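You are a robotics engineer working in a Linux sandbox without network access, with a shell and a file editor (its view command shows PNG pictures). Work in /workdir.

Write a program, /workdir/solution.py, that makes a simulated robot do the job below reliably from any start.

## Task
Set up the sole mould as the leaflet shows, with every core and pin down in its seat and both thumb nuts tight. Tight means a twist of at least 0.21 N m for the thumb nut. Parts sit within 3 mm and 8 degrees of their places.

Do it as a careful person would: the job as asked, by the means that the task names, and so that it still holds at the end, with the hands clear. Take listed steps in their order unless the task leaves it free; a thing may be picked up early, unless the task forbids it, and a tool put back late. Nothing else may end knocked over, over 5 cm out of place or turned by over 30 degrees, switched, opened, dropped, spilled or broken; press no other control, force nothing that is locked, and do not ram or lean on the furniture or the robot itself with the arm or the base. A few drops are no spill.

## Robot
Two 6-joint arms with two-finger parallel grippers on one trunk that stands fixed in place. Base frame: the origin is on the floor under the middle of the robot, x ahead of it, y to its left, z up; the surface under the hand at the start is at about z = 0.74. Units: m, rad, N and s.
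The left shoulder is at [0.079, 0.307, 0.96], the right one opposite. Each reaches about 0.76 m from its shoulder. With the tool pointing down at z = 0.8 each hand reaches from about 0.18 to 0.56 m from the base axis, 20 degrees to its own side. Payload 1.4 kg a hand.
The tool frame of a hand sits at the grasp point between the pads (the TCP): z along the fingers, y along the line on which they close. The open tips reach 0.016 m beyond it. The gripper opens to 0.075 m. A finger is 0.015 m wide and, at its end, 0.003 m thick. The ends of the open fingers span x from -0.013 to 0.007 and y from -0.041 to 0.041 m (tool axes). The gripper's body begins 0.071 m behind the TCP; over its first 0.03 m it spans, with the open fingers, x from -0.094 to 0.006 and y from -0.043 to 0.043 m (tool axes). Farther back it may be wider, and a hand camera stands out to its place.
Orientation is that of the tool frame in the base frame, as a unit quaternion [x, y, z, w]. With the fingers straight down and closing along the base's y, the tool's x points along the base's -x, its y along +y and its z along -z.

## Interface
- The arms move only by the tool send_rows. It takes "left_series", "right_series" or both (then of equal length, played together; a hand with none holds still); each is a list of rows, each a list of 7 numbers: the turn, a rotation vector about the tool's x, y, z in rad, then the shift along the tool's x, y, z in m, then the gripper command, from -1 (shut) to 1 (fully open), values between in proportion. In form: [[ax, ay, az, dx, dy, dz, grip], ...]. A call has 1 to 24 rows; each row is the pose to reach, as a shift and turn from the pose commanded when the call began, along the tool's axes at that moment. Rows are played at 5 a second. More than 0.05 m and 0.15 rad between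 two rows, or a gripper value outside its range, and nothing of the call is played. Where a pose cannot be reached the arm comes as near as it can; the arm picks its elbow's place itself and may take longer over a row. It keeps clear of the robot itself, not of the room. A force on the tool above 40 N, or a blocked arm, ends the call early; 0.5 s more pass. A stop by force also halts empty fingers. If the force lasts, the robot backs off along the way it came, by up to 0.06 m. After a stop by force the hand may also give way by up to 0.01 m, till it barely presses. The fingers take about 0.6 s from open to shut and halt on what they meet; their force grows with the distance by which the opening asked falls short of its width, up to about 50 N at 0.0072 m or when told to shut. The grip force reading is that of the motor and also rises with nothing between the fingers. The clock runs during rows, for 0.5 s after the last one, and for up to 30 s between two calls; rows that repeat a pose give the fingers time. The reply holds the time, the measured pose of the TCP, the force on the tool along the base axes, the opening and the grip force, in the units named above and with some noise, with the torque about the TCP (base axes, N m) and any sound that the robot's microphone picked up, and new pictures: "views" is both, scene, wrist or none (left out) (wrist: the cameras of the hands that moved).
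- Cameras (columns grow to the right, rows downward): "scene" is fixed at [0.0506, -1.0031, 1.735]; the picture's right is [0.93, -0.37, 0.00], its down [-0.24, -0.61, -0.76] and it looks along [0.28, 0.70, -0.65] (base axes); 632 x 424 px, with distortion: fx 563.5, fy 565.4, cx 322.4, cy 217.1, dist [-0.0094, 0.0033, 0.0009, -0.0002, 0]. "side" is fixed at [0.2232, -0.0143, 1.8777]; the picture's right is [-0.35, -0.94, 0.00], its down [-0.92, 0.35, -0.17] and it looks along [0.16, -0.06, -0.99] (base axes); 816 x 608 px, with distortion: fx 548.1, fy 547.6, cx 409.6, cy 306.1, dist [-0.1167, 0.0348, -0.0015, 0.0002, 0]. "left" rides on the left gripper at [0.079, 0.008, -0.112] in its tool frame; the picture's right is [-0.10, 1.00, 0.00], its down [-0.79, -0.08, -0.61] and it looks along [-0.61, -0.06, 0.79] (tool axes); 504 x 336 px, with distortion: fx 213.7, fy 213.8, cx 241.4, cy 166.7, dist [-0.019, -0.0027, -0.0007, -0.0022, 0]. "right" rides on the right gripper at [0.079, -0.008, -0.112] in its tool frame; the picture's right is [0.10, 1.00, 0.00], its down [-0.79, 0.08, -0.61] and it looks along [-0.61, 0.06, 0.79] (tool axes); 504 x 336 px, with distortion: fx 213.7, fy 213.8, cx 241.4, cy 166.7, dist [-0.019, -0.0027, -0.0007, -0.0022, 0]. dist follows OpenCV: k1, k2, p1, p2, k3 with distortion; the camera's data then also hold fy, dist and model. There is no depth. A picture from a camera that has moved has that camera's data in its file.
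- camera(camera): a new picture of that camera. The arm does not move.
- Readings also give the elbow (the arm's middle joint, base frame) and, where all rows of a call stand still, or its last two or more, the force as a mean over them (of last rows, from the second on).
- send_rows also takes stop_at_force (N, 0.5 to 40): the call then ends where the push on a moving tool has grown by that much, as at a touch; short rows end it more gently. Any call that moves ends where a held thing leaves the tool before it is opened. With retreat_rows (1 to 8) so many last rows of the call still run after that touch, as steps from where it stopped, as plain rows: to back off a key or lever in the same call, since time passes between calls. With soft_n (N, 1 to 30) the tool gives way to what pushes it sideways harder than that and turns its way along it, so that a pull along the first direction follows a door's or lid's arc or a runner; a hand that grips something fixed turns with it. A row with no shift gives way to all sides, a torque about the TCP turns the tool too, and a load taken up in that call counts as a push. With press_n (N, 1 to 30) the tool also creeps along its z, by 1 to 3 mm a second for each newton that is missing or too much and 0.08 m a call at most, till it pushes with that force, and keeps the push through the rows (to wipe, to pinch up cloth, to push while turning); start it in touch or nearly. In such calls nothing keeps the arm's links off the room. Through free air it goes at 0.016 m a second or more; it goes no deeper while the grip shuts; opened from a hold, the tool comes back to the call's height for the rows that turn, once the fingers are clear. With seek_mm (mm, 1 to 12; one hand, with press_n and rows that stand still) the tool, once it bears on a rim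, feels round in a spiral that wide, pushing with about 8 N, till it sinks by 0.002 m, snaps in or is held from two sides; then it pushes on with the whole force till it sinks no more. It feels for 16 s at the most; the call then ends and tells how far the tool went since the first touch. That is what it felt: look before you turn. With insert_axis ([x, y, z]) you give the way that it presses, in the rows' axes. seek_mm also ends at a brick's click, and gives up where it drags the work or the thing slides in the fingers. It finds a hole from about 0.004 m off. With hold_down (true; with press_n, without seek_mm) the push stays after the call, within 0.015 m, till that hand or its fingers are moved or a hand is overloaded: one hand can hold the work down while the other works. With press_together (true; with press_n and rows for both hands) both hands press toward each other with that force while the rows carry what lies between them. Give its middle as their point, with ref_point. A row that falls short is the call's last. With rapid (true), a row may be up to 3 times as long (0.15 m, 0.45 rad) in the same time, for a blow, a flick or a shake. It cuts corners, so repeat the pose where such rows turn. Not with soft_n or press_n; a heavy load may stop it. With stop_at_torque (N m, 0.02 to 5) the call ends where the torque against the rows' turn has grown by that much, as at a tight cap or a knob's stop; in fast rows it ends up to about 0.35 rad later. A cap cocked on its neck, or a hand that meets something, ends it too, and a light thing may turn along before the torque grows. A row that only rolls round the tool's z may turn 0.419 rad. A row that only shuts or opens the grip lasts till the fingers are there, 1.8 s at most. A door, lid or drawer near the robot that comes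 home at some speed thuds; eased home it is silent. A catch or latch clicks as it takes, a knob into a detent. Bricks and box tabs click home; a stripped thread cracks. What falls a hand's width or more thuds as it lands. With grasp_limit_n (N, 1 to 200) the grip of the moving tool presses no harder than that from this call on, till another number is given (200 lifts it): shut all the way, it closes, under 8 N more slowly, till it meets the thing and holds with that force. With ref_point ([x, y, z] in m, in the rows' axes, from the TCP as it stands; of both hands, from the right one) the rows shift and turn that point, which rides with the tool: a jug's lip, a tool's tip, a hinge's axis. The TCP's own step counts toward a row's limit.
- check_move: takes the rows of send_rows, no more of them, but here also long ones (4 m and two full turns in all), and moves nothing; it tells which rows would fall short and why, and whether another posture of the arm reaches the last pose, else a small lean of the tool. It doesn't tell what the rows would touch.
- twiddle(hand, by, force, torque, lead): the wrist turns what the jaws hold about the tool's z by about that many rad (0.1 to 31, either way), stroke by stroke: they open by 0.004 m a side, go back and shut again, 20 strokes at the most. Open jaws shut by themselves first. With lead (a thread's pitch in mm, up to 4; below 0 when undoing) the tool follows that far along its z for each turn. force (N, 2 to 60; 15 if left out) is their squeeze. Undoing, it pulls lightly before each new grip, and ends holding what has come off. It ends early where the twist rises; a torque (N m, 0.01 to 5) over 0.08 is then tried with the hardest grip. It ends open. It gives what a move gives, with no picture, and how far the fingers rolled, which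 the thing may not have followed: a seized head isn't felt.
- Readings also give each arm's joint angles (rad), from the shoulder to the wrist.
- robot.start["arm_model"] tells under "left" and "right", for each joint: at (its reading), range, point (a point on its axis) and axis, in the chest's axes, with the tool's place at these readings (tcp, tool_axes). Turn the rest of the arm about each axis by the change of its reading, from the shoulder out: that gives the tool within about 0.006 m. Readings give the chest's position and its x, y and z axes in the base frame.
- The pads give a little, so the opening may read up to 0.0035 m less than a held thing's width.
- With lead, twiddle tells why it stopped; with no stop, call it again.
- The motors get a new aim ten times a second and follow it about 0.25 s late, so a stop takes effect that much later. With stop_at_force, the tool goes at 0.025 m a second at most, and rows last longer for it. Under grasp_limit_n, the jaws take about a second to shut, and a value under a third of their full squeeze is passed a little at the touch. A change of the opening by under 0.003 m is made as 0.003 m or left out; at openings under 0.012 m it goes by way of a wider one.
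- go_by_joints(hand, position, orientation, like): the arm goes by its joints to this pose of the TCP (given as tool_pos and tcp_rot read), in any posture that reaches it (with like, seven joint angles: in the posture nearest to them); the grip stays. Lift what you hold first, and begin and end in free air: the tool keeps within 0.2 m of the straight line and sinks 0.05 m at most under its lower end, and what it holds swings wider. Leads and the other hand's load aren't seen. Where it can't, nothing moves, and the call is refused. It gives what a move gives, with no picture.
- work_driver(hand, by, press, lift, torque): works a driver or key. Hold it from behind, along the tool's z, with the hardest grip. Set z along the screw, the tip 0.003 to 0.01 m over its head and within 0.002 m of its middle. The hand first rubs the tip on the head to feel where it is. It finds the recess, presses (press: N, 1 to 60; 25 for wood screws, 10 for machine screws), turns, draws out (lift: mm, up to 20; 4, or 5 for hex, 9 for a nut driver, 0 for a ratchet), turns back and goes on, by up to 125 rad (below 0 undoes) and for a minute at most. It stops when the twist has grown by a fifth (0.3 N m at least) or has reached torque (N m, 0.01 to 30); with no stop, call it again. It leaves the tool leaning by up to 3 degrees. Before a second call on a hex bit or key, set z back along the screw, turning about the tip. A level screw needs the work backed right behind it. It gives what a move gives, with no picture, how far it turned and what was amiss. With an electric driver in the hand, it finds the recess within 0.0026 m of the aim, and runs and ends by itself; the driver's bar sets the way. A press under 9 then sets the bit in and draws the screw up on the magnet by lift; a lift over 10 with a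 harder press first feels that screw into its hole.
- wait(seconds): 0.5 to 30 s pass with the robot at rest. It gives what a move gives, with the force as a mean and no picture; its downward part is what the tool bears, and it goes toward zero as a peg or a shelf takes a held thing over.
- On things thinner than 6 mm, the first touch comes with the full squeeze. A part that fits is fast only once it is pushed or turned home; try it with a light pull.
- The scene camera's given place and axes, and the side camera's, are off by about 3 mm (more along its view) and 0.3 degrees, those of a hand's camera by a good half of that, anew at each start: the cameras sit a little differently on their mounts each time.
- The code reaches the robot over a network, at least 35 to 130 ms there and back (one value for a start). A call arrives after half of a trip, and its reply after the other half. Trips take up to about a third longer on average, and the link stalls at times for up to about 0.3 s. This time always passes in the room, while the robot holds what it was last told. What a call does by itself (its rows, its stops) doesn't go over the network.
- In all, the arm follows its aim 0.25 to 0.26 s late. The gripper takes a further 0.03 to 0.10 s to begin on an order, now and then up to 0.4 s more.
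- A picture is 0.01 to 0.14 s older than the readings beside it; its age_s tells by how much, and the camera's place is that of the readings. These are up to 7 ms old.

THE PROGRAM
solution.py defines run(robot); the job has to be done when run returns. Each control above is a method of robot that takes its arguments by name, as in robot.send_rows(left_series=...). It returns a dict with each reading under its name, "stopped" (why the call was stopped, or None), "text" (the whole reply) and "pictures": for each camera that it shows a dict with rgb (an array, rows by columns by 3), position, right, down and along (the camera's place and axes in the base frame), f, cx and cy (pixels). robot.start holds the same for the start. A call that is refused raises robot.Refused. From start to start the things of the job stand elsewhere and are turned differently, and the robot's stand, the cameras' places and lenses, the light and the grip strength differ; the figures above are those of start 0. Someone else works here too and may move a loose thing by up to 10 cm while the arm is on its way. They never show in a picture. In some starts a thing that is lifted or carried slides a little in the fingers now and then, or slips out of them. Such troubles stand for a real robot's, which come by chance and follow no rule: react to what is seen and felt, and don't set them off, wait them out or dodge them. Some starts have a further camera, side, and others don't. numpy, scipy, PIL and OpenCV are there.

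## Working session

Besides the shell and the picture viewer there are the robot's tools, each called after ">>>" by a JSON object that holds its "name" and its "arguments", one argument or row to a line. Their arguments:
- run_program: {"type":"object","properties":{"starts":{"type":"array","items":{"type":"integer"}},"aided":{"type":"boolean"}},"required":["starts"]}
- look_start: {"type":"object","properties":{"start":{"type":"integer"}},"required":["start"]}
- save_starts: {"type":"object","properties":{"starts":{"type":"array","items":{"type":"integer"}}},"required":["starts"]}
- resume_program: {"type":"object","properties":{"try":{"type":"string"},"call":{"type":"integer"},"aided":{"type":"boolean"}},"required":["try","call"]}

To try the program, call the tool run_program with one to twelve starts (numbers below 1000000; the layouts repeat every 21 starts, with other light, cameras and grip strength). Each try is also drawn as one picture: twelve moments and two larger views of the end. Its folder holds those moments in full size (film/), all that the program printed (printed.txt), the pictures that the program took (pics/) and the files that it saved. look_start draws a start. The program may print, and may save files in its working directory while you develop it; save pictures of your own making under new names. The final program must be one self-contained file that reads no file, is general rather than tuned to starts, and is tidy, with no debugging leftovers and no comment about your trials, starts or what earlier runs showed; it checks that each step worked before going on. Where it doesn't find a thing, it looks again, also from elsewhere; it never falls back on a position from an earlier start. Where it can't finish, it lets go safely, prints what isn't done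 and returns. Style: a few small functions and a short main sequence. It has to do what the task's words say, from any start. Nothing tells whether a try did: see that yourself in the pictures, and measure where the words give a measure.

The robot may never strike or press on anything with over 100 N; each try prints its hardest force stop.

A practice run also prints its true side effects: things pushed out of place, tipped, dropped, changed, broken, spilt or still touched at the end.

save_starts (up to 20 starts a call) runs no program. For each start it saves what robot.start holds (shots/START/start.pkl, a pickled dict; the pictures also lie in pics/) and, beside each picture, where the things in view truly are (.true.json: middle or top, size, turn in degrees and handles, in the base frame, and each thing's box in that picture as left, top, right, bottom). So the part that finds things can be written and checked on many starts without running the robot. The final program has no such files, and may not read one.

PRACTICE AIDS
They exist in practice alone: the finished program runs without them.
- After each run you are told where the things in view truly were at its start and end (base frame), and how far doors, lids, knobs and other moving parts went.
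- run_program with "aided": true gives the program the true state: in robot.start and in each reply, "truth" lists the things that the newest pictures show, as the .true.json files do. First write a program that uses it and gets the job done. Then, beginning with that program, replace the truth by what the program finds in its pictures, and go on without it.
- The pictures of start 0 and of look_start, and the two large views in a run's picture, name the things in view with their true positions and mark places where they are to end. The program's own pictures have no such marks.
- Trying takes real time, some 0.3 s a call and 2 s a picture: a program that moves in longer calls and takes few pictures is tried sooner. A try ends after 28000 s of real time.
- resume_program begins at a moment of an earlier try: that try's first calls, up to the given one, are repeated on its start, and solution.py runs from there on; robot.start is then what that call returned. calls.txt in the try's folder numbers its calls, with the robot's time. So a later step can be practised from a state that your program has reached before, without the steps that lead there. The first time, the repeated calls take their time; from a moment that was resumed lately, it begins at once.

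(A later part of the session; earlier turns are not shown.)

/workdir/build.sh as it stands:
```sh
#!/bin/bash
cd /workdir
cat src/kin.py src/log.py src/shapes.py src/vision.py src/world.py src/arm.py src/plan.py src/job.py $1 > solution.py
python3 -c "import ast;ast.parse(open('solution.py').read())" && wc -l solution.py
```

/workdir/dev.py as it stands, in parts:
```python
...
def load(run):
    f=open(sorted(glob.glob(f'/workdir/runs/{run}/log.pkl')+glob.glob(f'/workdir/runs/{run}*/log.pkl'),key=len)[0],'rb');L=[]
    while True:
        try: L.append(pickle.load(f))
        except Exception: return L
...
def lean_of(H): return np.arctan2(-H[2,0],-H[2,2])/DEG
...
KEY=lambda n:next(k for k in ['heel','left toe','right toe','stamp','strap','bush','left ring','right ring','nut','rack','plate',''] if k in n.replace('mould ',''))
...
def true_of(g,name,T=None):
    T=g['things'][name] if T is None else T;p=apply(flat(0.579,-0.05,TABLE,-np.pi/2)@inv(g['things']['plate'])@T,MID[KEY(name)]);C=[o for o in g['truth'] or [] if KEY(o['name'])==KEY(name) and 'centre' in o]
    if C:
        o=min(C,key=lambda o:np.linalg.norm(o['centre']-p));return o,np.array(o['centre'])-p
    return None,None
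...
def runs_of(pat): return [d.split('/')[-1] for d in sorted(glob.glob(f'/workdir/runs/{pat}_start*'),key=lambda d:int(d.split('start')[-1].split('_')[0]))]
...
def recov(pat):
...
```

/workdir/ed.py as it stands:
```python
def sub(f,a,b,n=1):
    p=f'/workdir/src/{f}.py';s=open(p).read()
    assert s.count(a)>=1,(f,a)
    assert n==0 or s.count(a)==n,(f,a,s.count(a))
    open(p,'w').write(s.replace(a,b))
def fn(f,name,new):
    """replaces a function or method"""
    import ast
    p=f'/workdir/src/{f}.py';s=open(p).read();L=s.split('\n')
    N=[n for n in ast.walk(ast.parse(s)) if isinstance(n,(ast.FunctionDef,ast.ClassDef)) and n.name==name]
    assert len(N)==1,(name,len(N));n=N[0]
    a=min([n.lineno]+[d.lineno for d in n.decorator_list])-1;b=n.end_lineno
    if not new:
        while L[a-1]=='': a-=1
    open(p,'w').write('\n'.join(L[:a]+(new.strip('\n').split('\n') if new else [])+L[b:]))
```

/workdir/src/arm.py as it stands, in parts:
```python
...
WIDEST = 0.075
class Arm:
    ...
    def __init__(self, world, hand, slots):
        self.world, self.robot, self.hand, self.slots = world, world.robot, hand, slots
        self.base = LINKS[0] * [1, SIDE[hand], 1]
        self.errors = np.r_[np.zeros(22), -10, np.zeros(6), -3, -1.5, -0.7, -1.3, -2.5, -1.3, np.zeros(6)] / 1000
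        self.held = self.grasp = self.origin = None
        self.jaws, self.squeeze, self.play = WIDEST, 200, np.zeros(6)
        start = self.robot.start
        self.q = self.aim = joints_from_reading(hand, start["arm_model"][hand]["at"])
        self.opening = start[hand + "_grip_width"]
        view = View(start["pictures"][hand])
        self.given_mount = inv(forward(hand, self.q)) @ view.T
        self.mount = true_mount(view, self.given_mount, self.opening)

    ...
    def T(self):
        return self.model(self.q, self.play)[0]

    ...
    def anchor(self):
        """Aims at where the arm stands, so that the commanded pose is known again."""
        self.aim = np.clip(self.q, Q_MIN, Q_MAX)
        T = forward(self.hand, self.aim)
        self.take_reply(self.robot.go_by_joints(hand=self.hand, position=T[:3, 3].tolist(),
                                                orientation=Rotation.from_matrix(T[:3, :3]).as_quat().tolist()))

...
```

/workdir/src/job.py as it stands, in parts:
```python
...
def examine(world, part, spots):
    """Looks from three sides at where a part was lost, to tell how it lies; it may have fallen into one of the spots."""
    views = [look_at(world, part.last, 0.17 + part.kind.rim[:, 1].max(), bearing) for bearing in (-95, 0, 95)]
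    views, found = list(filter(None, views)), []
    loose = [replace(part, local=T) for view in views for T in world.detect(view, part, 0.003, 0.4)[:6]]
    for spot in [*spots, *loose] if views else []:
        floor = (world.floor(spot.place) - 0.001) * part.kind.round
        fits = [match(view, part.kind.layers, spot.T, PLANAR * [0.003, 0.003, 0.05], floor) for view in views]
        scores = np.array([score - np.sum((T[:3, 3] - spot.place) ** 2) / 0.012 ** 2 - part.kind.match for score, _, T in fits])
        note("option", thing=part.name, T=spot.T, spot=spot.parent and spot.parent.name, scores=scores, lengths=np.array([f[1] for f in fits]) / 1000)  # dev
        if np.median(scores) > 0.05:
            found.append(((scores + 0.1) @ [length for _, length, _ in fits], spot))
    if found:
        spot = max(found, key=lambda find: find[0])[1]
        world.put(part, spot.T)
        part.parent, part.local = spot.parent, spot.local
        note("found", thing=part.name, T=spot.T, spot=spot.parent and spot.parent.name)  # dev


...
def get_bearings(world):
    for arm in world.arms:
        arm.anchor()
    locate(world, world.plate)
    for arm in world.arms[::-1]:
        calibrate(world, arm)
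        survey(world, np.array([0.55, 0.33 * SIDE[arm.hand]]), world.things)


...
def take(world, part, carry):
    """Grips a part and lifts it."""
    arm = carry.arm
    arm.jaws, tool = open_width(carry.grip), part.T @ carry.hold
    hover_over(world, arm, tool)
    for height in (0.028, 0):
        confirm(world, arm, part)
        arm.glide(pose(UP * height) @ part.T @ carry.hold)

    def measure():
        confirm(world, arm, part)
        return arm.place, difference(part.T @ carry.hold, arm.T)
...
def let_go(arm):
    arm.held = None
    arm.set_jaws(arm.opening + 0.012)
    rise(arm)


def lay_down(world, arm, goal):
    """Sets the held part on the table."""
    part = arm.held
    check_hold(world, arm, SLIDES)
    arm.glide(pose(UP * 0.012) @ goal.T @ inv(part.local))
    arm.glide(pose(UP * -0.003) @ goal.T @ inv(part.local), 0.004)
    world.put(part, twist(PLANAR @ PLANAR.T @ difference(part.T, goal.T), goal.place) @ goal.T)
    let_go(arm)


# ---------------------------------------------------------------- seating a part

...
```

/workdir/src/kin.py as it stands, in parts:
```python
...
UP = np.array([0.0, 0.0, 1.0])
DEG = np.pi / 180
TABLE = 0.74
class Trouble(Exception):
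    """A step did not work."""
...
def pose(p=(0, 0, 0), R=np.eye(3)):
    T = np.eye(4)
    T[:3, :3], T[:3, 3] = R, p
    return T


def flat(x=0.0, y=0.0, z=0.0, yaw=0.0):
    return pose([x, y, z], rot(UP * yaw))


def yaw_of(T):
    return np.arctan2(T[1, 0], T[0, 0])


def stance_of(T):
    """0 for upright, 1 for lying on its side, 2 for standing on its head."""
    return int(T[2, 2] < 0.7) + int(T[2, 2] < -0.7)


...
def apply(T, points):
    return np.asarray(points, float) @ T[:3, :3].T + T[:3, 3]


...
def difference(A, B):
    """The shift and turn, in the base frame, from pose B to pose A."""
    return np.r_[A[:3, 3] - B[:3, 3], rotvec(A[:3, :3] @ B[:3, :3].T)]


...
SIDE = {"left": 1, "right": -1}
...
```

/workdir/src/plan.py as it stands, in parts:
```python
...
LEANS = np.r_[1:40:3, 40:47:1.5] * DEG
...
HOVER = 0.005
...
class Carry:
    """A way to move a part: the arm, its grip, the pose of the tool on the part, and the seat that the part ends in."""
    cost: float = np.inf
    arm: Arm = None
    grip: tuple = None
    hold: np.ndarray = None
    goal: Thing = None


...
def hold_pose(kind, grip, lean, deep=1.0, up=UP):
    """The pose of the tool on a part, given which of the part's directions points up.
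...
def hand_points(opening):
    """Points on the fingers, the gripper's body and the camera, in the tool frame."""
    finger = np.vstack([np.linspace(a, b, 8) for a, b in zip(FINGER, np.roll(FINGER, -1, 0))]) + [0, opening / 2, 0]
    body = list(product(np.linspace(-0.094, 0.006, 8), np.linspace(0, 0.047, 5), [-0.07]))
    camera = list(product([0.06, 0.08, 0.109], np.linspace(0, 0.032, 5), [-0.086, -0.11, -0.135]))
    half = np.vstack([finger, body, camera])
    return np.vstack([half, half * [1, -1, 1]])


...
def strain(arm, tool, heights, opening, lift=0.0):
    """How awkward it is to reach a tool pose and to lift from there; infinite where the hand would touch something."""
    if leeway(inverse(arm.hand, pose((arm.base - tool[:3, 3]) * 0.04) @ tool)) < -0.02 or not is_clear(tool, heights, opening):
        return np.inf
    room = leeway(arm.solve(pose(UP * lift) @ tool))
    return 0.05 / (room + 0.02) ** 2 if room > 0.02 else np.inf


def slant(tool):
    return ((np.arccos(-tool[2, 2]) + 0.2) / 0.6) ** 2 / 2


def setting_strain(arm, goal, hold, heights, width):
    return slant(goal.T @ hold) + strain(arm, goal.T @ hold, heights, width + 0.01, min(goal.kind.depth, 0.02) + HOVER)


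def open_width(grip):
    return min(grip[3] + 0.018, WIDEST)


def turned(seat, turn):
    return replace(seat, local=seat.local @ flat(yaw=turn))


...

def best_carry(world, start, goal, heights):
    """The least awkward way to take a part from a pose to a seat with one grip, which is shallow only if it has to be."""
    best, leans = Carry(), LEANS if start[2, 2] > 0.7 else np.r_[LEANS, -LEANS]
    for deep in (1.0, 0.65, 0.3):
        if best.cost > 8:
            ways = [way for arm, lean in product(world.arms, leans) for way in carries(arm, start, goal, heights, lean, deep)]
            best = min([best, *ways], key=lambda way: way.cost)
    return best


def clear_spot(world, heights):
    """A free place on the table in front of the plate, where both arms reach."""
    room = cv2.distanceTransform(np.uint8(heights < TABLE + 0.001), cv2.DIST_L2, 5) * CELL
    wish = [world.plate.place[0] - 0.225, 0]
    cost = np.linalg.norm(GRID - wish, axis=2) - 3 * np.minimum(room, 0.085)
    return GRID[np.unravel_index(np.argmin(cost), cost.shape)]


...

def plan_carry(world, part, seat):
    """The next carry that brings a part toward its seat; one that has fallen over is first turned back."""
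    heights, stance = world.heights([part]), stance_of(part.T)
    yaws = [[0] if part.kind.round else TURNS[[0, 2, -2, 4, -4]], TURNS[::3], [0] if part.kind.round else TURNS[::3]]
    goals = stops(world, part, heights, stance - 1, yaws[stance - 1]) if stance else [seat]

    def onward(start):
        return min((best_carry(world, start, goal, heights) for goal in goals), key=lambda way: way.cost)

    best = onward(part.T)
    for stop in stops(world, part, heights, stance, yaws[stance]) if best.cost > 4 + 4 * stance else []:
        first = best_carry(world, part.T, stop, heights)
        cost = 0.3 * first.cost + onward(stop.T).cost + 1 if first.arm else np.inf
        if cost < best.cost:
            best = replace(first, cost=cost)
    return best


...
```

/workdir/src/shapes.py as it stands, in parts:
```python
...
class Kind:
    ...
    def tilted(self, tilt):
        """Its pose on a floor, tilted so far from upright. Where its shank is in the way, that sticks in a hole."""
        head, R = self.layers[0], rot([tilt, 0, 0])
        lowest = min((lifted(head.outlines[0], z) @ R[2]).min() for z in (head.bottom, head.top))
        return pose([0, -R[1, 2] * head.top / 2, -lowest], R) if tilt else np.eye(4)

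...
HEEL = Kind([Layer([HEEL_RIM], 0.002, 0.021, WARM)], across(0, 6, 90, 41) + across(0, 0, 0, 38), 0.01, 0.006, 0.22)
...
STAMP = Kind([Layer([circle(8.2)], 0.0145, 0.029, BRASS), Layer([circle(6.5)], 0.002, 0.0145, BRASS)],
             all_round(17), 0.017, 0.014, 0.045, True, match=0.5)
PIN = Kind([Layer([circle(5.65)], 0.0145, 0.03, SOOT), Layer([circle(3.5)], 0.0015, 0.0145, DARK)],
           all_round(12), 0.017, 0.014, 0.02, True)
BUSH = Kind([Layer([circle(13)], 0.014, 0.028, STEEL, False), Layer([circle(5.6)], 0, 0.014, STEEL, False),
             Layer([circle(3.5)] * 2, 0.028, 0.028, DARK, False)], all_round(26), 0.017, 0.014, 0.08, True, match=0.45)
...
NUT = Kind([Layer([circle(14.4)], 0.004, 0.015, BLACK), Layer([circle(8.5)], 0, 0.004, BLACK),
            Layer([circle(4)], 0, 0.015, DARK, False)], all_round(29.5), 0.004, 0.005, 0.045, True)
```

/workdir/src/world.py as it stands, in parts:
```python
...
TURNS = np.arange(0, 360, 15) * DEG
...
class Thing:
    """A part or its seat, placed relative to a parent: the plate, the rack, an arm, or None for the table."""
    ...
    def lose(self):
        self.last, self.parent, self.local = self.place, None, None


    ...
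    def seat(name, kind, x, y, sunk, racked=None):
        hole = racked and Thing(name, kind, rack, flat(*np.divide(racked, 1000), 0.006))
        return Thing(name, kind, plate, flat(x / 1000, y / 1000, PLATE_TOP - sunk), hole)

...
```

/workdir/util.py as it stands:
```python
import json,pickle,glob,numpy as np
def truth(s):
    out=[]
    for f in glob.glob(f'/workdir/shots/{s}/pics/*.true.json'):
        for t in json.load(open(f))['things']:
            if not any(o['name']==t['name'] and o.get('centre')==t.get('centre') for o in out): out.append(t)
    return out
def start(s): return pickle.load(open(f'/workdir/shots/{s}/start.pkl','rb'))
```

```bash
cd /workdir; cat exp/lyplans.py; python3 - <<'E'
exec(open('dev.py').read())
recov('016')
E
```

```text
exec(open('dev.py').read())
def chain(a):
    s,k,where,tilt,yaw=a
    w=true_world(s);part=w.parts[k];seat=w.seats[k]
    for p,st in zip(w.parts[:k],w.seats): p.parent,p.local=st.parent,st.local
    P={'rack':np.r_[part.hole.place[:2] if part.hole else [0,0],0.76],'table':np.array([0.40,-0.52,TABLE]) if k<13 else np.array([0.62,0.3,TABLE]),'far':np.array([0.63,-0.36,TABLE]),'plate':np.array([0.5,-0.05,0.772])}[where]
    w.put(part,flat(*P,yaw*DEG)@part.kind.tilted(tilt*DEG));out=f'{KEY(part.name)} {where} t{tilt} y{yaw}:';t=time.time()
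    for _ in range(6):
        c=plan_carry(w,part,seat)
        if not c.arm: out+=' NONE';break
        ln=lambda T:np.arctan2(-T[2,0],-T[2,2])/DEG
        out+=f" {c.arm.hand[0]}({ln(part.T@c.hold):.0f}>{ln(c.goal.T@c.hold):.0f} c{c.cost:.1f}) {c.goal.parent.name if c.goal.parent else 'table'+str(stance_of(c.goal.T))}"
        part.parent,part.local=c.goal.parent,c.goal.local
        if part.parent is w.plate: break
    return out+f' {time.time()-t:.0f}s'
if __name__=='__main__':
    from multiprocessing import Pool
    A=[(2,k,wh,90,y) for k in (4,8,10) for wh,ys in (('rack',(0,90,180,270)),('table',(45,)),('far',(0,90,270)),('plate',(30,))) for y in ys]+[(2,10,'table',180,0),(2,10,'rack',180,0),(2,4,'table',180,0),(2,8,'table',180,0),(2,13,'table',180,0),(2,13,'table',90,0),(2,13,'table',90,90),(2,13,'table',90,270)]+[(2,10,'rack',40,y) for y in (0,90,180,270)]
    A=[a for a in A if a[2] in("far",) or a[3]==180 and a[1]<10 or a[1]==13 and a[4]==0 and a[3]==90]
    for r in Pool(2).imap(chain,A): print(r,flush=True)
016_start2 |31 plan r34F|39 too|44 
  stamp dropped|50 FOUND  t90/90 [0 -0 1]|50 plan r47|78 can't be lined u|78 plan r47|107 can't be lined u|107 plan r47|136 can't be lined u|136 plan r47|165 can't be lined u|165 plan r47|194 can't be lined u|194 plan r47|223 can't be lined u|223 plan r47|252 can't be lined u|252 plan r47|281 can't be lined u|281 plan r47|310 can't be lined u|310 plan r47|339 can't be lined u|339 plan r47|368 can't be lined u|370 plan r43F|378 too|383 
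  strap dropped|389 FOUND  t90/90 [-0 0 0]|389 plan r89|397 too|406 plan r48|434 can't be lined u|434 plan r48|463 can't be lined u|463 plan r48|492 can't be lined u|492 plan r48|521 can't be lined u|521 plan r48|550 can't be lined u|550 plan r48|579 can't be lined u|579 plan r48|608 can't be lined u|608 plan r48|637 can't be lined u|637 plan r48|666 can't be lined u|666 plan r48|695 can't be lined u|695 plan r48|724 can't be lined u|726 plan r28F|734 too|739 
  bush dropped|745 FOUND  t40/40 [-0 0 -0]|745 plan r-27F|753 too|758 
  bush dropped|764 FOUND  t40/41 [-1 -0 -0]|764 plan r-27F|772 too|786 low|791 dra|802 plan l31F|810 too|815 
  nut dropped|821 FOUND  t0/0 [1 -2 -1]|821 plan l28F|829 too|837 low
016_start6 |31 plan r34F|39 too|44 
  stamp dropped|50 FOUND  t90/88 [-0 1 -0]|50 no grip reaches |51 plan r42F|59 too|64 
  strap dropped|70 FOUND  t0/0 [1 -1 0]|70 plan r42F|78 too|90 low|95 plan r28F|103 too|108 
  bush dropped|114 FOUND  t40/41 [-1 -0 -0]|114 plan r46F|136 too|141 
  bush dropped|155 FOUND  t90/90 [-0 -0 0]|155 plan r121|164 too|174 plan r50|182 too|192 low|206 plan r31F|214 too|226 low|231 plan l42|244 too|253 plan l16F|261 too|266 it slipped out o|273 FOUND  t180/180 [0 0 -1]|273 plan r137|277 not where it was|284 FOUND  t180/180 [0 0 -1]|284 plan r137|312 can't be lined u|312 plan r137|341 can't be lined u|341 plan l137|371 can't be lined u|371 plan l137|400 can't be lined u|400 plan l137|429 can't be lined u|429 plan l137|458 can't be lined u|458 plan l137|487 can't be lined u|487 plan l137|516 can't be lined u|516 plan l137|545 can't be lined u
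016_start8 |27 plan r34F|40 too|45 
  stamp dropped|51 FOUND  t90/91 [-0 0 1]|51 plan r44|77 too|87 low|92 plan r1|100 too|112 low|159 it doesn't go in|167 low|185 it doesn't sit i|191 FOUND pin rack t0/0 [4 -0 1]|191 plan r34F|199 too|211 low|216 plan r43F|226 too|231 
  strap dropped|237 FOUND  t90/90 [-0 -0 0]|237 no grip reaches |238 plan r28F|246 too|251 
  bush dropped|257 FOUND  t40/40 [-5 7 -0]|257 plan r-26F|259 not where it was|265 FOUND  t40/40 [0 1 -0]|265 plan r55F|273 too|278 
  bush dropped|348 nowhere to be se|349 plan l40F|357 too|362 
  nut dropped|445 nowhere to be se
016_start12 |31 plan r31F|39 too|44 
  stamp dropped|50 FOUND  t90/91 [-0 0 1]|50 plan r91|58 too|67 plan r47|95 can't be lined u|95 plan r47|124 can't be lined u|124 plan r47|153 can't be lined u|153 plan r47|182 can't be lined u|182 plan r47|211 can't be lined u|211 plan r47|240 can't be lined u|240 plan r47|269 can't be lined u|269 plan r47|298 can't be lined u|298 plan r47|327 can't be lined u|327 plan r47|356 can't be lined u|358 plan r40F|374 too|379 
  strap dropped|385 FOUND pin rack t0/0 [-0 0 0]|385 plan r40F|393 too|407 low|412 plan r25F|420 too|425 
  bush dropped|431 FOUND  t0/0 [0 0 0]|431 plan r25F|439 too|444 
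  bush dropped|450 FOUND  t0/0 [-1 1 0]|450 plan r25F|458 too|468 low|473 plan l34F|484 too|489 
  nut dropped|495 FOUND  t0/0 [-1 -1 -0]|495 plan l25F|523 can't be lined u|523 plan l25F|534 too|544 low
016_start17 |31 plan r34F|39 too|44 
  stamp dropped|50 FOUND  t90/90 [0 -1 1]|50 plan r89|58 too|67 plan r48|95 can't be lined u|95 plan r48|124 can't be lined u|124 plan r48|153 can't be lined u|153 plan r48|182 can't be lined u|182 plan r48|211 can't be lined u|211 plan r48|240 can't be lined u|240 plan r48|269 can't be lined u|269 plan r48|298 can't be lined u|298 plan r48|327 can't be lined u|327 plan r48|356 can't be lined u|358 plan r42F|366 too|371 
  strap dropped|377 FOUND  t90/90 [-1 -0 0]|377 plan r100|385 too|394 plan r47|422 can't be lined u|422 plan r47|451 can't be lined u|451 plan r47|480 can't be lined u|480 plan r47|509 can't be lined u|509 plan r47|538 can't be lined u|538 plan r47|567 can't be lined u|567 plan r47|596 can't be lined u|596 plan r47|625 can't be lined u|625 plan r47|654 can't be lined u|654 plan r47|683 can't be lined u|683 plan r47|712 can't be lined u|714 plan r25F|722 too|727 
  bush dropped|819 nowhere to be se|820 plan l22F|828 too|833 
  nut dropped|839 FOUND  t180/180 [0 -0 -1]|839 plan l-136|847 too|855 it slipped out o|863 FOUND  t90/0 [1 4 -7]|863 plan l44|866 not where it was|872 FOUND  t0/0 [-1 1 -0]|872 plan l1F|880 too|914 low
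016_start19 |27 plan r34F|40 too|45 
  stamp dropped|51 FOUND  t180/180 [1 -0 0]|51 no grip reaches |52 plan r40F|60 too|65 
  strap dropped|71 FOUND  t0/0 [1 0 0]|71 plan r40F|81 too|93 low|98 plan r25F|106 too|111 
  bush dropped|117 FOUND  t40/40 [1 0 -0]|117 plan r46F|131 too|136 
  bush dropped|142 FOUND  t40/40 [-1 1 -0]|142 plan r43F|150 too|158 low|163 plan l45F|176 too|181 
  nut dropped|187 FOUND  t90/90 [0 -0 -0]|187 dra|201 FOUND  t0/0 [0 -0 -0]|201 plan l16F|209 too|221 low
```

```bash
cd /workdir; python3 - <<'E'
from ed import *
sub('plan','''    body = list(product(np.linspace(-0.094, 0.006, 8), np.linspace(0, 0.047, 5), [-0.07]))''',
'''    body = [(x, y, -0.069 - 0.19 * x) for x, y in product(np.linspace(-0.094, 0.006, 8), np.linspace(0, 0.047, 5))]''')
sub('plan','''    """A way to move a part: the arm, its grip, the pose of the tool on the part, and the seat that the part ends in."""
    cost: float = np.inf
    arm: Arm = None
    grip: tuple = None
    hold: np.ndarray = None
    goal: Thing = None''','''    """A way to move a part with one grip."""
    cost: float = np.inf
    arm: Arm = None
    grip: tuple = None
    opening: float = WIDEST     # of the jaws as they come down
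    hold: np.ndarray = None     # the pose of the tool on the part
    goal: Thing = None          # the seat that the part ends in''')
fn('plan','open_width','')
fn('plan','setting_strain','''
def setting_strain(arm, goal, hold, heights, width):
    """How awkward it is to set a part down; on the table it may be let go from a little higher."""
    tool = pose(UP * 0.008 * (goal.parent is None)) @ goal.T @ hold
    return slant(tool) + strain(arm, tool, heights, width + 0.01, min(goal.kind.depth, 0.02) + HOVER)
''')
fn('plan','carries','''
def carries(arm, start, goal, heights, lean, deep, slack):
    """The ways for an arm to take a part from a pose to a seat, with the fingers at one lean, so deep and so far open."""
    kind, up, takes = goal.kind, start[2, :3], []
    for grip in kind.grips:
        if abs(up[1] * np.cos(grip[2]) - up[0] * np.sin(grip[2])) < 0.55:
            hold, opening = hold_pose(kind, grip, lean, deep, up), min(grip[3] + slack, WIDEST)
            cost = strain(arm, start @ hold, heights, opening)
            if cost < 3:
                takes.append(Carry(cost / 2 + slant(start @ hold) + 10 * (1 - deep), arm, grip, opening, hold))
    for rank, way in enumerate(sorted(takes, key=lambda way: way.cost)):
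        for turn in TURNS if kind.round and rank < 2 else [0]:
            end, dislike = turned(goal, turn), (3 if kind is STAMP and up[2] > 0.99 else 0.05) * (turn != 0)
            if abs((end.T @ way.hold)[2, 1]) < 0.1:
                yield replace(way, goal=end, cost=way.cost + dislike + setting_strain(arm, end, way.hold, heights, way.grip[3]))
''')
fn('plan','best_carry','''
def best_carry(world, start, goal, heights):
    """The least awkward way to take a part from a pose to a seat. The grip is shallow or cramped only if it has to be."""
    best, leans = Carry(), LEANS if start[2, 2] > 0.7 else np.r_[LEANS, -LEANS]
    for room in ((1.0, 0.018), (0.65, 0.018), (0.3, 0.018), (0.6, 0.008)):
        if best.cost > 8:
            ways = [way for arm, lean in product(world.arms, leans) for way in carries(arm, start, goal, heights, lean, *room)]
            best = min([best, *ways], key=lambda way: way.cost)
    return best
''')
sub('job','open_width(carry.grip)','carry.opening',2)
E
sed -i '/^    A=\[a for a in A if a\[2\] in("far"/d' exp/lyplans.py
OMP_NUM_THREADS=1 timeout 570 python3 exp/lyplans.py
```

```text
stamp rack t90 y0: r(-1>-1 c4.1) table1 r(-37>53 c3.0) pin rack r(1>1 c3.4) pin rack r(31>31 c2.4) plate 12s
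stamp rack t90 y90: r(-1>-1 c4.1) table1 r(-37>53 c3.0) pin rack r(1>1 c3.4) pin rack r(31>31 c2.4) plate 12s
stamp rack t90 y180: r(-40>50 c2.9) pin rack r(1>1 c3.4) pin rack r(31>31 c2.4) plate 3s
stamp rack t90 y270: r(46>-44 c3.1) pin rack r(31>31 c2.4) plate 1s
stamp table t90 y45: r(1>1 c4.1) table1 r(-37>53 c3.0) pin rack r(1>1 c3.4) pin rack r(31>31 c2.4) plate 12s
stamp far t90 y0: r(1>1 c6.3) table1 r(45>-45 c3.0) pin rack r(31>31 c2.5) plate 10s
stamp far t90 y90: r(28>28 c4.5) table1 r(-37>53 c3.0) pin rack r(1>1 c3.4) pin rack r(31>31 c2.4) plate 11s
stamp far t90 y270: r(25>25 c4.4) table1 r(45>-45 c3.0) pin rack r(31>31 c2.4) plate 5s
stamp plate t90 y30: r(1>1 c4.2) table1 r(45>-45 c3.0) pin rack r(31>31 c2.4) plate 10s
strap rack t90 y0: r(-37>53 c7.4) pin rack r(28>28 c1.6) plate 1s
strap rack t90 y90: r(1>1 c9.5) table1 r(45>-45 c7.3) pin rack r(28>28 c1.6) plate 7s
strap rack t90 y180: r(-46>44 c6.3) pin rack r(28>28 c1.6) plate 1s
strap rack t90 y270: r(46>-44 c6.5) pin rack r(28>28 c1.6) plate 1s
strap table t90 y45: r(1>1 c9.5) table1 r(45>-45 c7.3) pin rack r(28>28 c1.6) plate 8s
strap far t90 y0: NONE 2s
strap far t90 y90: r(28>28 c9.9) table1 r(45>-45 c7.3) pin rack r(28>28 c1.6) plate 7s
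strap far t90 y270: r(25>25 c9.0) table1 r(45>-45 c6.5) pin rack r(28>28 c1.6) plate 6s
strap plate t90 y30: r(1>1 c8.7) table1 r(45>-45 c6.5) pin rack r(28>28 c1.6) plate 9s
bush rack t90 y0: r(-1>-1 c4.1) table1 r(46>-44 c3.0) pin rack r(25>25 c1.4) plate 15s
bush rack t90 y90: r(7>7 c4.8) table1 r(43>-47 c3.6) pin rack r(25>25 c1.4) plate 13s
bush rack t90 y180: r(-43>47 c2.9) pin rack r(25>25 c1.4) plate 1s
bush rack t90 y270: r(46>-44 c3.0) pin rack r(25>25 c1.4) plate 1s
bush table t90 y45: r(1>1 c4.7) table1 r(43>-47 c3.6) pin rack r(25>25 c1.4) plate 13s
bush far t90 y0: r(1>1 c4.2) table1 r(46>-44 c3.0) pin rack r(25>25 c1.4) plate 12s
bush far t90 y90: r(28>28 c5.2) table1 r(43>-47 c3.6) pin rack r(25>25 c1.4) plate 11s
bush far t90 y270: r(25>25 c4.4) table1 r(46>-44 c3.0) pin rack r(25>25 c1.4) plate 7s
bush plate t90 y30: r(43>-47 c3.6) pin rack r(25>25 c1.4) plate 1s
bush table t180 y0: NONE 47s
bush rack t180 y0: r(-46>44 c6.4) table1 l(1>1 c4.1) table1 r(46>-44 c3.0) pin rack r(25>25 c1.4) plate 27s
stamp table t180 y0: NONE 49s
strap table t180 y0: NONE 50s
nut table t180 y0: NONE 42s
nut table t90 y0: NONE 20s
nut table t90 y90: NONE 15s
nut table t90 y270: NONE 16s
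bush rack t40 y0: r(7>46 c1.8) plate 0s
bush rack t40 y90: r(7>46 c1.9) plate 0s
bush rack t40 y180: r(10>-30 c2.0) plate 1s
bush rack t40 y270: r(13>-27 c2.0) plate 0s
```

```bash
cd /workdir; python3 - <<'E'
exec(open('dev.py').read())
for kind,name in ((BUSH,'bush'),(STAMP,'stamp'),(PIN,'pin'),(NUT,'nut'),(HEEL,'heel')):
  for t0,t1 in ((180,90),(90,0)):
    S,G=kind.tilted(t0*DEG),kind.tilted(t1*DEG);out=[]
    for grip in kind.grips:
        up=S[2,:3]
        if abs(np.cos(grip[2]))>0.01: continue
        for lean in (46,47.5,49,-37,-40):
            H=hold_pose(kind,grip,lean*DEG,1.0,up)
            l1=lean_of(G@H)
            if abs(l1)<60: out.append(f"{lean}>{l1:.0f}: {apply(S@H,hand_points(grip[3]+.018))[80:][:,2].min()*1000:.0f} / {apply(G@H,hand_points(grip[3]+.01))[:,2].min()*1000:.0f}")
    print(name,t0,t1,out)
E
```

```text
bush 180 90 ['46>-44: -3 / -8', '47.5>-42: -7 / -5', '49>-41: -11 / -2', '-37>53: -1 / -15', '-40>50: -7 / -7']
bush 90 0 ['46>-44: 4 / 2', '47.5>-42: 0 / 5', '49>-41: -3 / 8', '-37>53: 7 / -5', '-40>50: 1 / 2']
stamp 180 90 ['46>-44: -3 / -12', '47.5>-42: -7 / -9', '49>-41: -11 / -7', '-37>53: -1 / -20', '-40>50: -7 / -12']
stamp 90 0 ['46>-44: -1 / 2', '47.5>-42: -5 / 5', '49>-41: -9 / 8', '-37>53: 1 / -5', '-40>50: -5 / 3']
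pin 180 90 ['46>-44: -3 / -15', '47.5>-42: -7 / -12', '49>-41: -11 / -9', '-37>53: -1 / -22', '-40>50: -7 / -15']
pin 90 0 ['46>-44: -4 / 3', '47.5>-42: -8 / 6', '49>-41: -12 / 9', '-37>53: -2 / -4', '-40>50: -8 / 3']
nut 180 90 ['46>-44: -3 / -6', '47.5>-42: -7 / -3', '49>-41: -11 / -0', '-37>53: -1 / -14', '-40>50: -7 / -6']
nut 90 0 ['46>-44: 5 / -11', '47.5>-42: 2 / -8', '49>-41: -2 / -5', '-37>53: 8 / -18', '-40>50: 2 / -11']
heel 180 90 ['46>-44: -3 / 5', '47.5>-42: -7 / 8', '49>-41: -11 / 11', '-37>53: -1 / -3', '-40>50: -7 / 5']
heel 90 0 ['46>-44: 16 / -5', '47.5>-42: 13 / -2', '49>-41: 9 / 1', '-37>53: 19 / -12', '-40>50: 13 / -5']
```

```bash
cd /workdir; python3 - <<'E'
from ed import *
sub('plan','-0.069 - 0.19 * x','-0.069 - 0.22 * x')
fn('plan','setting_strain','''
def setting_strain(arm, goal, hold, heights, width):
    return slant(goal.T @ hold) + strain(arm, goal.T @ hold, heights, width + 0.01, min(goal.kind.depth, 0.02) + HOVER)
''')
fn('plan','stops','''
def stops(world, part, heights, stance):
    """Seats where a part may be left in a stance, to be taken up with another grip.
    Over the table a hand can't lean far enough to change the stance, so the part is left to tip the last bit."""
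    if part.hole and stance == 0:
        return [part.hole]
    tilt = (90 * stance + 11 * (stance < stance_of(part.T))) * DEG
    yaws = TURNS[::3] if np.sin(tilt) > 0.1 else [0] if part.kind.round else TURNS[[0, 2, -2, 4, -4]]
    spot = flat(*clear_spot(world, heights), TABLE, yaw_of(world.plate.T))
    return [Thing(part.name, part.kind, None, spot @ flat(yaw=yaw) @ part.kind.tilted(tilt)) for yaw in yaws]
''')
fn('plan','plan_carry','''
def plan_carry(world, part, seat):
    """The next carry that brings a part toward its seat; one that has fallen over is first turned back."""
    heights, stance = world.heights([part]), stance_of(part.T)
    goals = stops(world, part, heights, stance - 1) if stance else [seat]

    def onward(start):
        return min((best_carry(world, start, goal, heights) for goal in goals), key=lambda way: way.cost)

    best = onward(part.T)
    for stop in stops(world, part, heights, stance) if best.cost > 4 + 4 * stance else []:
        first = best_carry(world, part.T, stop, heights)
        cost = 0.3 * first.cost + onward(stop.T).cost + 1 if first.arm else np.inf
        if cost < best.cost:
            best = replace(first, cost=cost)
    return best
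''')
sub('job','''    """Sets the held part on the table."""''','''    """Sets the held part on the table. Unless it stands upright, it may roll and has to be found again."""''')
sub('job','''goal.place) @ goal.T)
    let_go(arm)
''','''goal.place) @ goal.T)
    let_go(arm)
    if goal.T[2, 2] < 0.999:
        part.lose()
''')
E
OMP_NUM_THREADS=1 timeout 570 python3 exp/lyplans.py
```

```text
stamp rack t90 y0: r(-1>-1 c4.1) table1 r(45>-45 c3.0) pin rack r(31>31 c2.4) plate 11s
stamp rack t90 y90: r(-1>-1 c4.9) table1 r(45>-45 c3.8) pin rack r(31>31 c2.4) plate 11s
stamp rack t90 y180: r(-40>50 c2.9) pin rack r(1>1 c3.4) pin rack r(31>31 c2.4) plate 3s
stamp rack t90 y270: r(46>-44 c3.1) pin rack r(31>31 c2.4) plate 1s
stamp table t90 y45: r(1>1 c4.9) table1 r(45>-45 c3.8) pin rack r(31>31 c2.4) plate 11s
stamp far t90 y0: r(1>1 c6.3) table1 r(45>-45 c3.0) pin rack r(31>31 c2.5) plate 11s
stamp far t90 y90: r(28>28 c5.3) table1 r(45>-45 c3.8) pin rack r(31>31 c2.4) plate 9s
stamp far t90 y270: r(25>25 c4.4) table1 r(45>-45 c3.0) pin rack r(31>31 c2.4) plate 6s
stamp plate t90 y30: r(1>1 c4.2) table1 r(45>-45 c3.0) pin rack r(31>31 c2.4) plate 11s
strap rack t90 y0: r(-37>53 c7.4) pin rack r(28>28 c1.6) plate 1s
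strap rack t90 y90: r(1>1 c10.1) table1 r(45>-45 c8.0) pin rack r(28>28 c1.6) plate 8s
strap rack t90 y180: r(-46>44 c6.3) pin rack r(28>28 c1.6) plate 1s
strap rack t90 y270: r(46>-44 c7.0) pin rack r(28>28 c1.6) plate 1s
strap table t90 y45: r(1>1 c10.1) table1 r(45>-45 c8.0) pin rack r(28>28 c1.6) plate 8s
strap far t90 y0: NONE 3s
strap far t90 y90: r(28>28 c10.5) table1 r(45>-45 c8.0) pin rack r(28>28 c1.6) plate 7s
strap far t90 y270: r(25>25 c9.6) table1 r(45>-45 c7.2) pin rack r(28>28 c1.6) plate 6s
strap plate t90 y30: r(1>1 c9.4) table1 r(45>-45 c7.2) pin rack r(28>28 c1.6) plate 9s
bush rack t90 y0: r(-1>-1 c4.1) table1 r(46>-44 c3.0) pin rack r(25>25 c1.4) plate 14s
bush rack t90 y90: r(7>7 c5.0) table1 r(45>-45 c3.8) pin rack r(25>25 c1.4) plate 11s
bush rack t90 y180: r(-42>48 c2.9) pin rack r(25>25 c1.4) plate 1s
bush rack t90 y270: r(46>-44 c3.0) pin rack r(25>25 c1.4) plate 1s
bush table t90 y45: r(1>1 c4.9) table1 r(45>-45 c3.8) pin rack r(25>25 c1.4) plate 12s
bush far t90 y0: r(1>1 c4.2) table1 r(46>-44 c3.0) pin rack r(25>25 c1.4) plate 11s
bush far t90 y90: r(28>28 c5.3) table1 r(45>-45 c3.8) pin rack r(25>25 c1.4) plate 10s
bush far t90 y270: r(25>25 c4.4) table1 r(46>-44 c3.0) pin rack r(25>25 c1.4) plate 6s
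bush plate t90 y30: r(45>-45 c3.7) pin rack r(25>25 c1.4) plate 1s
bush table t180 y0: r(-34>45 c5.9) table1 l(-1>10 c4.1) table1 r(46>-44 c3.0) pin rack r(25>25 c1.4) plate 22s
bush rack t180 y0: r(-42>38 c5.9) table1 l(-1>10 c4.1) table1 r(46>-44 c3.0) pin rack r(25>25 c1.4) plate 22s
stamp table t180 y0: r(-34>45 c5.9) table1 l(-1>10 c4.1) table1 r(45>-45 c3.0) pin rack r(1>1 c3.4) pin rack r(31>31 c2.4) plate 19s
strap table t180 y0: r(45>-34 c5.9) table1 r(10>-1 c9.4) table1 r(45>-45 c7.2) pin rack r(28>28 c1.6) plate 20s
nut table t180 y0: l(43>-36 c5.9) table1 l(4>-7 c3.5) table1 l(-37>42 c2.4) table0 l(4>15 c0.7) plate 93s
nut table t90 y0: l(43>-36 c3.3) table0 l(4>-7 c0.7) plate 5s
nut table t90 y90: l(22>22 c3.8) table1 r(43>-36 c2.4) table0 l(4>15 c0.7) plate 59s
nut table t90 y270: l(43>-36 c2.4) table0 l(4>-7 c0.7) plate 4s
bush rack t40 y0: r(7>46 c1.8) plate 0s
bush rack t40 y90: r(7>46 c1.9) plate 0s
bush rack t40 y180: r(10>-30 c2.0) plate 0s
bush rack t40 y270: r(13>-27 c2.0) plate 0s
```

```bash
cd /workdir; python3 - <<'E'
exec(open('dev.py').read())
for run in runs_of('016'):
    L=load(run);cur={};tr=None
    for n,g,r,c in L:
        if n=='camera' and g['camera'] in SIDE: tr=r.get('truth')
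        if n=='look': things=g['things']
        if n=='option':
            o,d=true_of(dict(things=things,truth=tr),g['thing'],g['T'])
            far=o is None or np.linalg.norm(d)>0.02
            cur.setdefault((c,KEY(g['thing'])),[[-9],[-9]])[int(far)].append(np.median(g['scores']))
    print(run,' | '.join(f"{c} {k} {max(v[0]):.2f}/{max(v[1]):.2f}" for (c,k),v in cur.items()))
E
```

```text
016_start2 50 stamp 0.33/-0.48 | 389 strap 0.33/-0.58 | 745 bush 0.26/-0.45 | 764 bush 0.30/-0.45 | 821 nut 0.08/-0.58
016_start6 50 stamp 0.18/-0.50 | 70 strap 0.41/-0.58 | 114 bush 0.31/-0.45 | 147 bush -0.05/-0.04 | 155 bush 0.13/-0.39 | 273 nut 0.40/-0.58 | 284 nut 0.41/-0.64
016_start8 51 stamp 0.25/-0.41 | 191 stamp 0.28/-0.50 | 237 strap 0.26/-0.58 | 257 bush 0.05/-0.45 | 265 bush 0.16/-0.34 | 284 bush 0.03/-0.38 | 295 bush -9.00/-0.39 | 374 nut -0.15/-0.58 | 396 nut -0.10/-0.58 | 406 nut -0.08/-0.58 | 432 nut -9.00/-0.58
016_start12 50 stamp 0.23/-0.50 | 385 strap 0.41/-0.58 | 431 bush 0.51/-0.45 | 450 bush 0.51/-0.27 | 495 nut 0.28/-0.58
016_start17 50 stamp 0.27/-0.50 | 377 strap 0.20/-0.58 | 733 bush 0.03/-0.45 | 750 bush -0.45/-0.45 | 787 bush -0.29/-0.45 | 839 nut 0.41/-0.58 | 863 nut 0.16/-0.58 | 872 nut 0.41/-0.58
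016_start19 51 stamp 0.26/-0.50 | 71 strap 0.30/-0.58 | 117 bush 0.21/-0.45 | 142 bush 0.16/-0.45 | 187 nut 0.31/-0.58 | 201 nut 0.39/-0.58
```

```bash
cd /workdir; python3 - <<'E'
from ed import *
sub('job','np.median(scores) > 0.05','np.median(scores) > -0.1')
sub('job','''    arm.anchor()
    raise Trouble("the hand can't be lined up")''','''    arm.anchor()
    arm.jams.append(arm.T)
    raise Trouble("the hand can't be lined up")''')
sub('arm','''        self.held = self.grasp = self.origin = None
''','''        self.held = self.grasp = self.origin = None     # the part in the hand, its pose there, and where it came from
        self.jams = []                                  # tool poses at which something was in the way
''')
sub('plan','''    return 0.05 / (room + 0.02) ** 2 if room > 0.02 else np.inf''','''    jams = sum(np.linalg.norm(difference(tool, jam) / np.repeat([0.03, 0.3], 3)) < 1 for jam in arm.jams)
    return 0.05 / (room + 0.02) ** 2 + jams if room > 0.02 else np.inf''')
E
./build.sh; sed -n 1,200p mock.py | head -120; (OMP_NUM_THREADS=1 timeout 550 python3 mock.py 2 1 0.1 | tail -5)
```

```text
1692 solution.py
"""Crude stand-in for the robot, to catch exceptions: python3 mock.py START SEED P_TROUBLE"""
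import sys,time
sys.path.insert(0,'/workdir')
from util import start,truth
exec(compile(open('/workdir/solution.py').read(),'solution.py','exec'))
cv2.setNumThreads(1)
import os
os.makedirs('/workdir/runs/mock'+sys.argv[1],exist_ok=True);os.chdir('/workdir/runs/mock'+sys.argv[1])
_note=globals().get('note',lambda *a,**k:0)
def note(name,**a):
    _note(name,**a)
    if name in('trouble','found','drag'): print(M.n,name,a.get('thing',''),a.get('text',''),a.get('spot',''),stance_of(a['T']) if 'T' in a else '',flush=True)
class Mock:
    class Refused(Exception): pass
    def __init__(s,st,seed,p):
        s.start=start(st);s.rng=np.random.default_rng(seed);s.p=p;s.n=0;s.t=w=World(s);s.kick=None;s.turns={}
        w.put(w.plate,flat(0.579,-0.05,TABLE,-np.pi/2));tr=truth(st)
        key=lambda n:'heel' if 'heel' in n else 'nut' if 'nut' in n else n.replace('mould ','')
        for t in w.things[1:]:
            if t.parent is None:
                for o in tr:
                    if key(o['name'])==key(t.name): w.put(t,flat(*o['centre'][:2],TABLE,o['yaw']*DEG));tr.remove(o);break
        s.arm={a.hand:a for a in w.arms}
    def reply(s,stop=None):
        r={'stopped':stop,'text':stop or ''};s.n+=1
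        for h,a in s.arm.items():
            q,k=a.q,SIDE[h];T=forward(h,q)
            r.update({h+'_joint angles':[-k*q[0],q[1],0,q[2]+np.pi/2,q[3],k*q[4]+np.pi/2,-k*q[5]],h+'_tool_pos':T[:3,3],h+'_tcp_rot':Rotation.from_matrix(T[:3,:3]).as_quat(),h+'_elbow':joint_frames(h,q)[2,:3,3],h+'_grip_width':a.opening})
        return r
    def go_by_joints(s,hand,position,orientation):
        s.arm[hand].aim=inverse(hand,pose(position,Rotation.from_quat(orientation).as_matrix()));return s.reply()
    def spot(s,p):
        for x in s.t.seats+[x.hole for x in s.t.seats if x.hole]:
            if x.kind is p.kind and np.linalg.norm((x.place-p.place)[:2])<0.004 and p.T[2,2]>0.9: return x
    def bottom(s,p):
        x=s.spot(p)
        return x.place[2] if x else s.t.floor(p.place)+p.kind.tilted(stance_of(p.T)*np.pi/2)[2,3]
    def release(s,a,tumble=False):
        p=a.held;a.held=None;T=p.T
        if tumble:
            xy=T[:2,3]+s.rng.uniform(-.04,.04,2)*(1 if p.kind.round else 0.2);T=flat(*xy,s.t.floor(np.r_[xy,0]),yaw_of(T)+s.rng.uniform(-3,3)*(1 if p.kind.round else .05))@p.kind.tilted(s.rng.choice([0,1,1,2 if p.kind in(BUSH,NUT) else 1])*np.pi/2*p.kind.round)
            print(s.n,'TRUE fall',p.name,T[:3,3].round(3),stance_of(T))
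        elif s.spot(p): T=s.spot(p).T
        else: T=pose(UP*(s.bottom(p)-T[2,3]))@T
        p.parent,p.local=None,T
    def send_rows(s,rapid,grasp_limit_n,**k):
        (h,rows),=k.items();h=h[:-7];a=s.arm[h];T0=forward(h,a.aim);R=np.array(rows)
        assert np.all(np.isfinite(R)) and len(R)<=24 and np.abs(R[:,6]).max()<=1
        d=np.diff(np.vstack([0*R[0],R]),axis=0)
        if np.linalg.norm(d[:,3:6],axis=1).max()>0.15 or max(np.linalg.norm(rotvec(rot(x[:3]).T@rot(y[:3]))) for x,y in zip([0*R[0],*R],R))>0.45 or s.rng.random()<s.p/200: raise s.Refused('refused')
        if s.rng.random()<s.p/30: return s.reply('the arm was blocked')
        a.aim=inverse(h,T0@pose(R[-1,3:6],rot(R[-1,:3])));q0=a.q;z0=a.place[2];want=(R[-1,6]+1)/2*WIDEST
        d=(a.aim-a.rest(a.q))*(not a.held or want<=a.opening)
        a.q=a.q+(s.kick if s.kick is not None else np.sign(d)*np.maximum(np.abs(d)-a.band(a.aim),0));s.kick=None
        if a.held:
            p=a.held
            if p.kind is NUT and s.spot(p) and p.place[2]<0.7925 and abs(a.q[5]-q0[5])>0.03:
                s.turns[p]=s.turns.get(p,0)+a.q[5]-q0[5]
                if s.turns[p]>12: a.q=q0
            elif p.place[2]<s.bottom(p)<p.place[2]+z0-a.place[2]+0.001: a.q=a.q+(q0-a.q)*min(1,(s.bottom(p)-p.place[2])/max(z0-a.place[2],1e-6))
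            if want>a.opening:
                s.release(a)
                if s.turns.get(p,0)>12: p.local[2,3]=TABLE+NUT_DOWN
            elif a.place[2]>0.83>z0 and s.rng.random()<s.p:
                s.release(a,s.rng.random()<0.75);a.opening=0;return s.reply('the held thing left the tool')
        else:
            was,a.opening=a.opening,want
            for p in s.t.parts:
                g=[g for g in p.kind.grips if p.known and want<g[3]<was and np.linalg.norm((p.T@grip_frame(p.kind,g))[:3,3]-apply(a.T,PAD))<0.013 and abs((p.T@grip_frame(p.kind,g))[:3,1]@a.T[:3,1])>0.97]
                if g and not a.held: a.opening=g[0][3];p.local=inv(a.T)@p.T;p.parent=a;a.held=p
            if a.place[2]>0.83 and s.rng.random()<s.p/15:
                t=s.rng.choice([t for t in s.t.things[1:] if t.known and t.parent is None and t.place[2]<0.741 and t.kind.depth<0.02]);t.local=pose(np.r_[s.rng.uniform(-.03,.03,2),0])@t.local;print(s.n,'TRUE moved',t.name)
        return s.reply()
    def camera(s,camera):
        pic=dict(s.start['pictures'][camera]);v=View(pic)
        if camera in s.arm:
            a=s.arm[camera];G=forward(camera,a.q)@a.given_mount;v.T=a.T@a.mount
            pic.update(position=G[:3,3],right=G[:3,0],down=G[:3,1],along=G[:3,2])
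        im=np.zeros_like(pic['rgb']);im[:]=(70,130,100);eye=v.T[:3,3]
        col={GREY:(130,130,140),DARK:(85,85,92),WARM:(190,130,60),BRASS:(210,180,30),SOOT:(35,35,45),STEEL:(200,200,205),SILVER:(225,225,225),BLACK:(50,50,55),UNSEEN:(120,120,130)}
        for t in sorted(s.t.known(),key=lambda t:(t not in(s.t.plate,s.t.rack),t.kind.depth<0.02 or t.parent in s.t.arms or t.place[2]>0.76,-np.linalg.norm(t.body.mean(0)-eye))):
            up=apply(inv(t.T),eye)[2]>0.014;fl=s.t.floor(t.place)*(t not in(s.t.plate,s.t.rack))
            for l in sorted(t.kind.layers,key=lambda l:l.top if up else -l.bottom):
                Z=np.linspace(l.bottom,l.top,12)[::1 if up else -1]
                for z in Z[-1:] if (l.ink==DARK or not t.kind.round) and not l.walls else Z:
                    if apply(t.T,UP*z)[2]>=fl-1e-4: cv2.fillPoly(im,[np.int32(v.project(apply(t.T,lifted(o,z)))*8) for o in l.outlines[:1 if t.kind is BUSH else 99]],(30,30,30) if l.ink==DARK and len(l.outlines[0])==16 else col[l.ink] if l.walls or z==Z[-1] or stance_of(t.T)==1 else (75,115,95),cv2.LINE_8,3)
        pic['rgb']=im;r=s.reply();r['pictures']={camera:pic};return r
_n=Arm.nudge
def nudge(a,dq,extra): M.kick=dq;_n(a,dq,extra);M.kick=None
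Arm.nudge=nudge
_w=Arm.wiggle
def wiggle(a,T,push):
    t=M.arm[a.hand];M.kick=t.solve(pose(UP*(M.bottom(t.held)-t.held.place[2]))@t.T)-t.q if t.held else None;_w(a,T,push);M.kick=None
Arm.wiggle=wiggle
M=Mock(int(sys.argv[1]),int(sys.argv[2]),float(sys.argv[3]));t0=time.time();run(M)
print(M.n,'calls',round(time.time()-t0),'s; not seated:',[p.name for p in M.t.parts if not p.known or M.spot(p) not in M.t.seats])
170 trouble right size stamp it slipped out of the fingers  
224 TRUE moved right thumb nut
248 trouble right size stamp it is nowhere to be seen  
Stopped at the left size stamp: it is nowhere to be seen. Not done: left size stamp, right size stamp, left strap pin of the left sole, right strap pin of the left sole, left strap pin of the right sole, right strap pin of the right sole, sprue bush, left ring, right ring, left thumb nut, right thumb nut.
249 calls 96 s; not seated: ['left size stamp', 'right size stamp', 'left strap pin of the left sole', 'right strap pin of the left sole', 'left strap pin of the right sole', 'right strap pin of the right sole', 'sprue bush', 'left ring', 'right ring', 'left thumb nut', 'right thumb nut']
```

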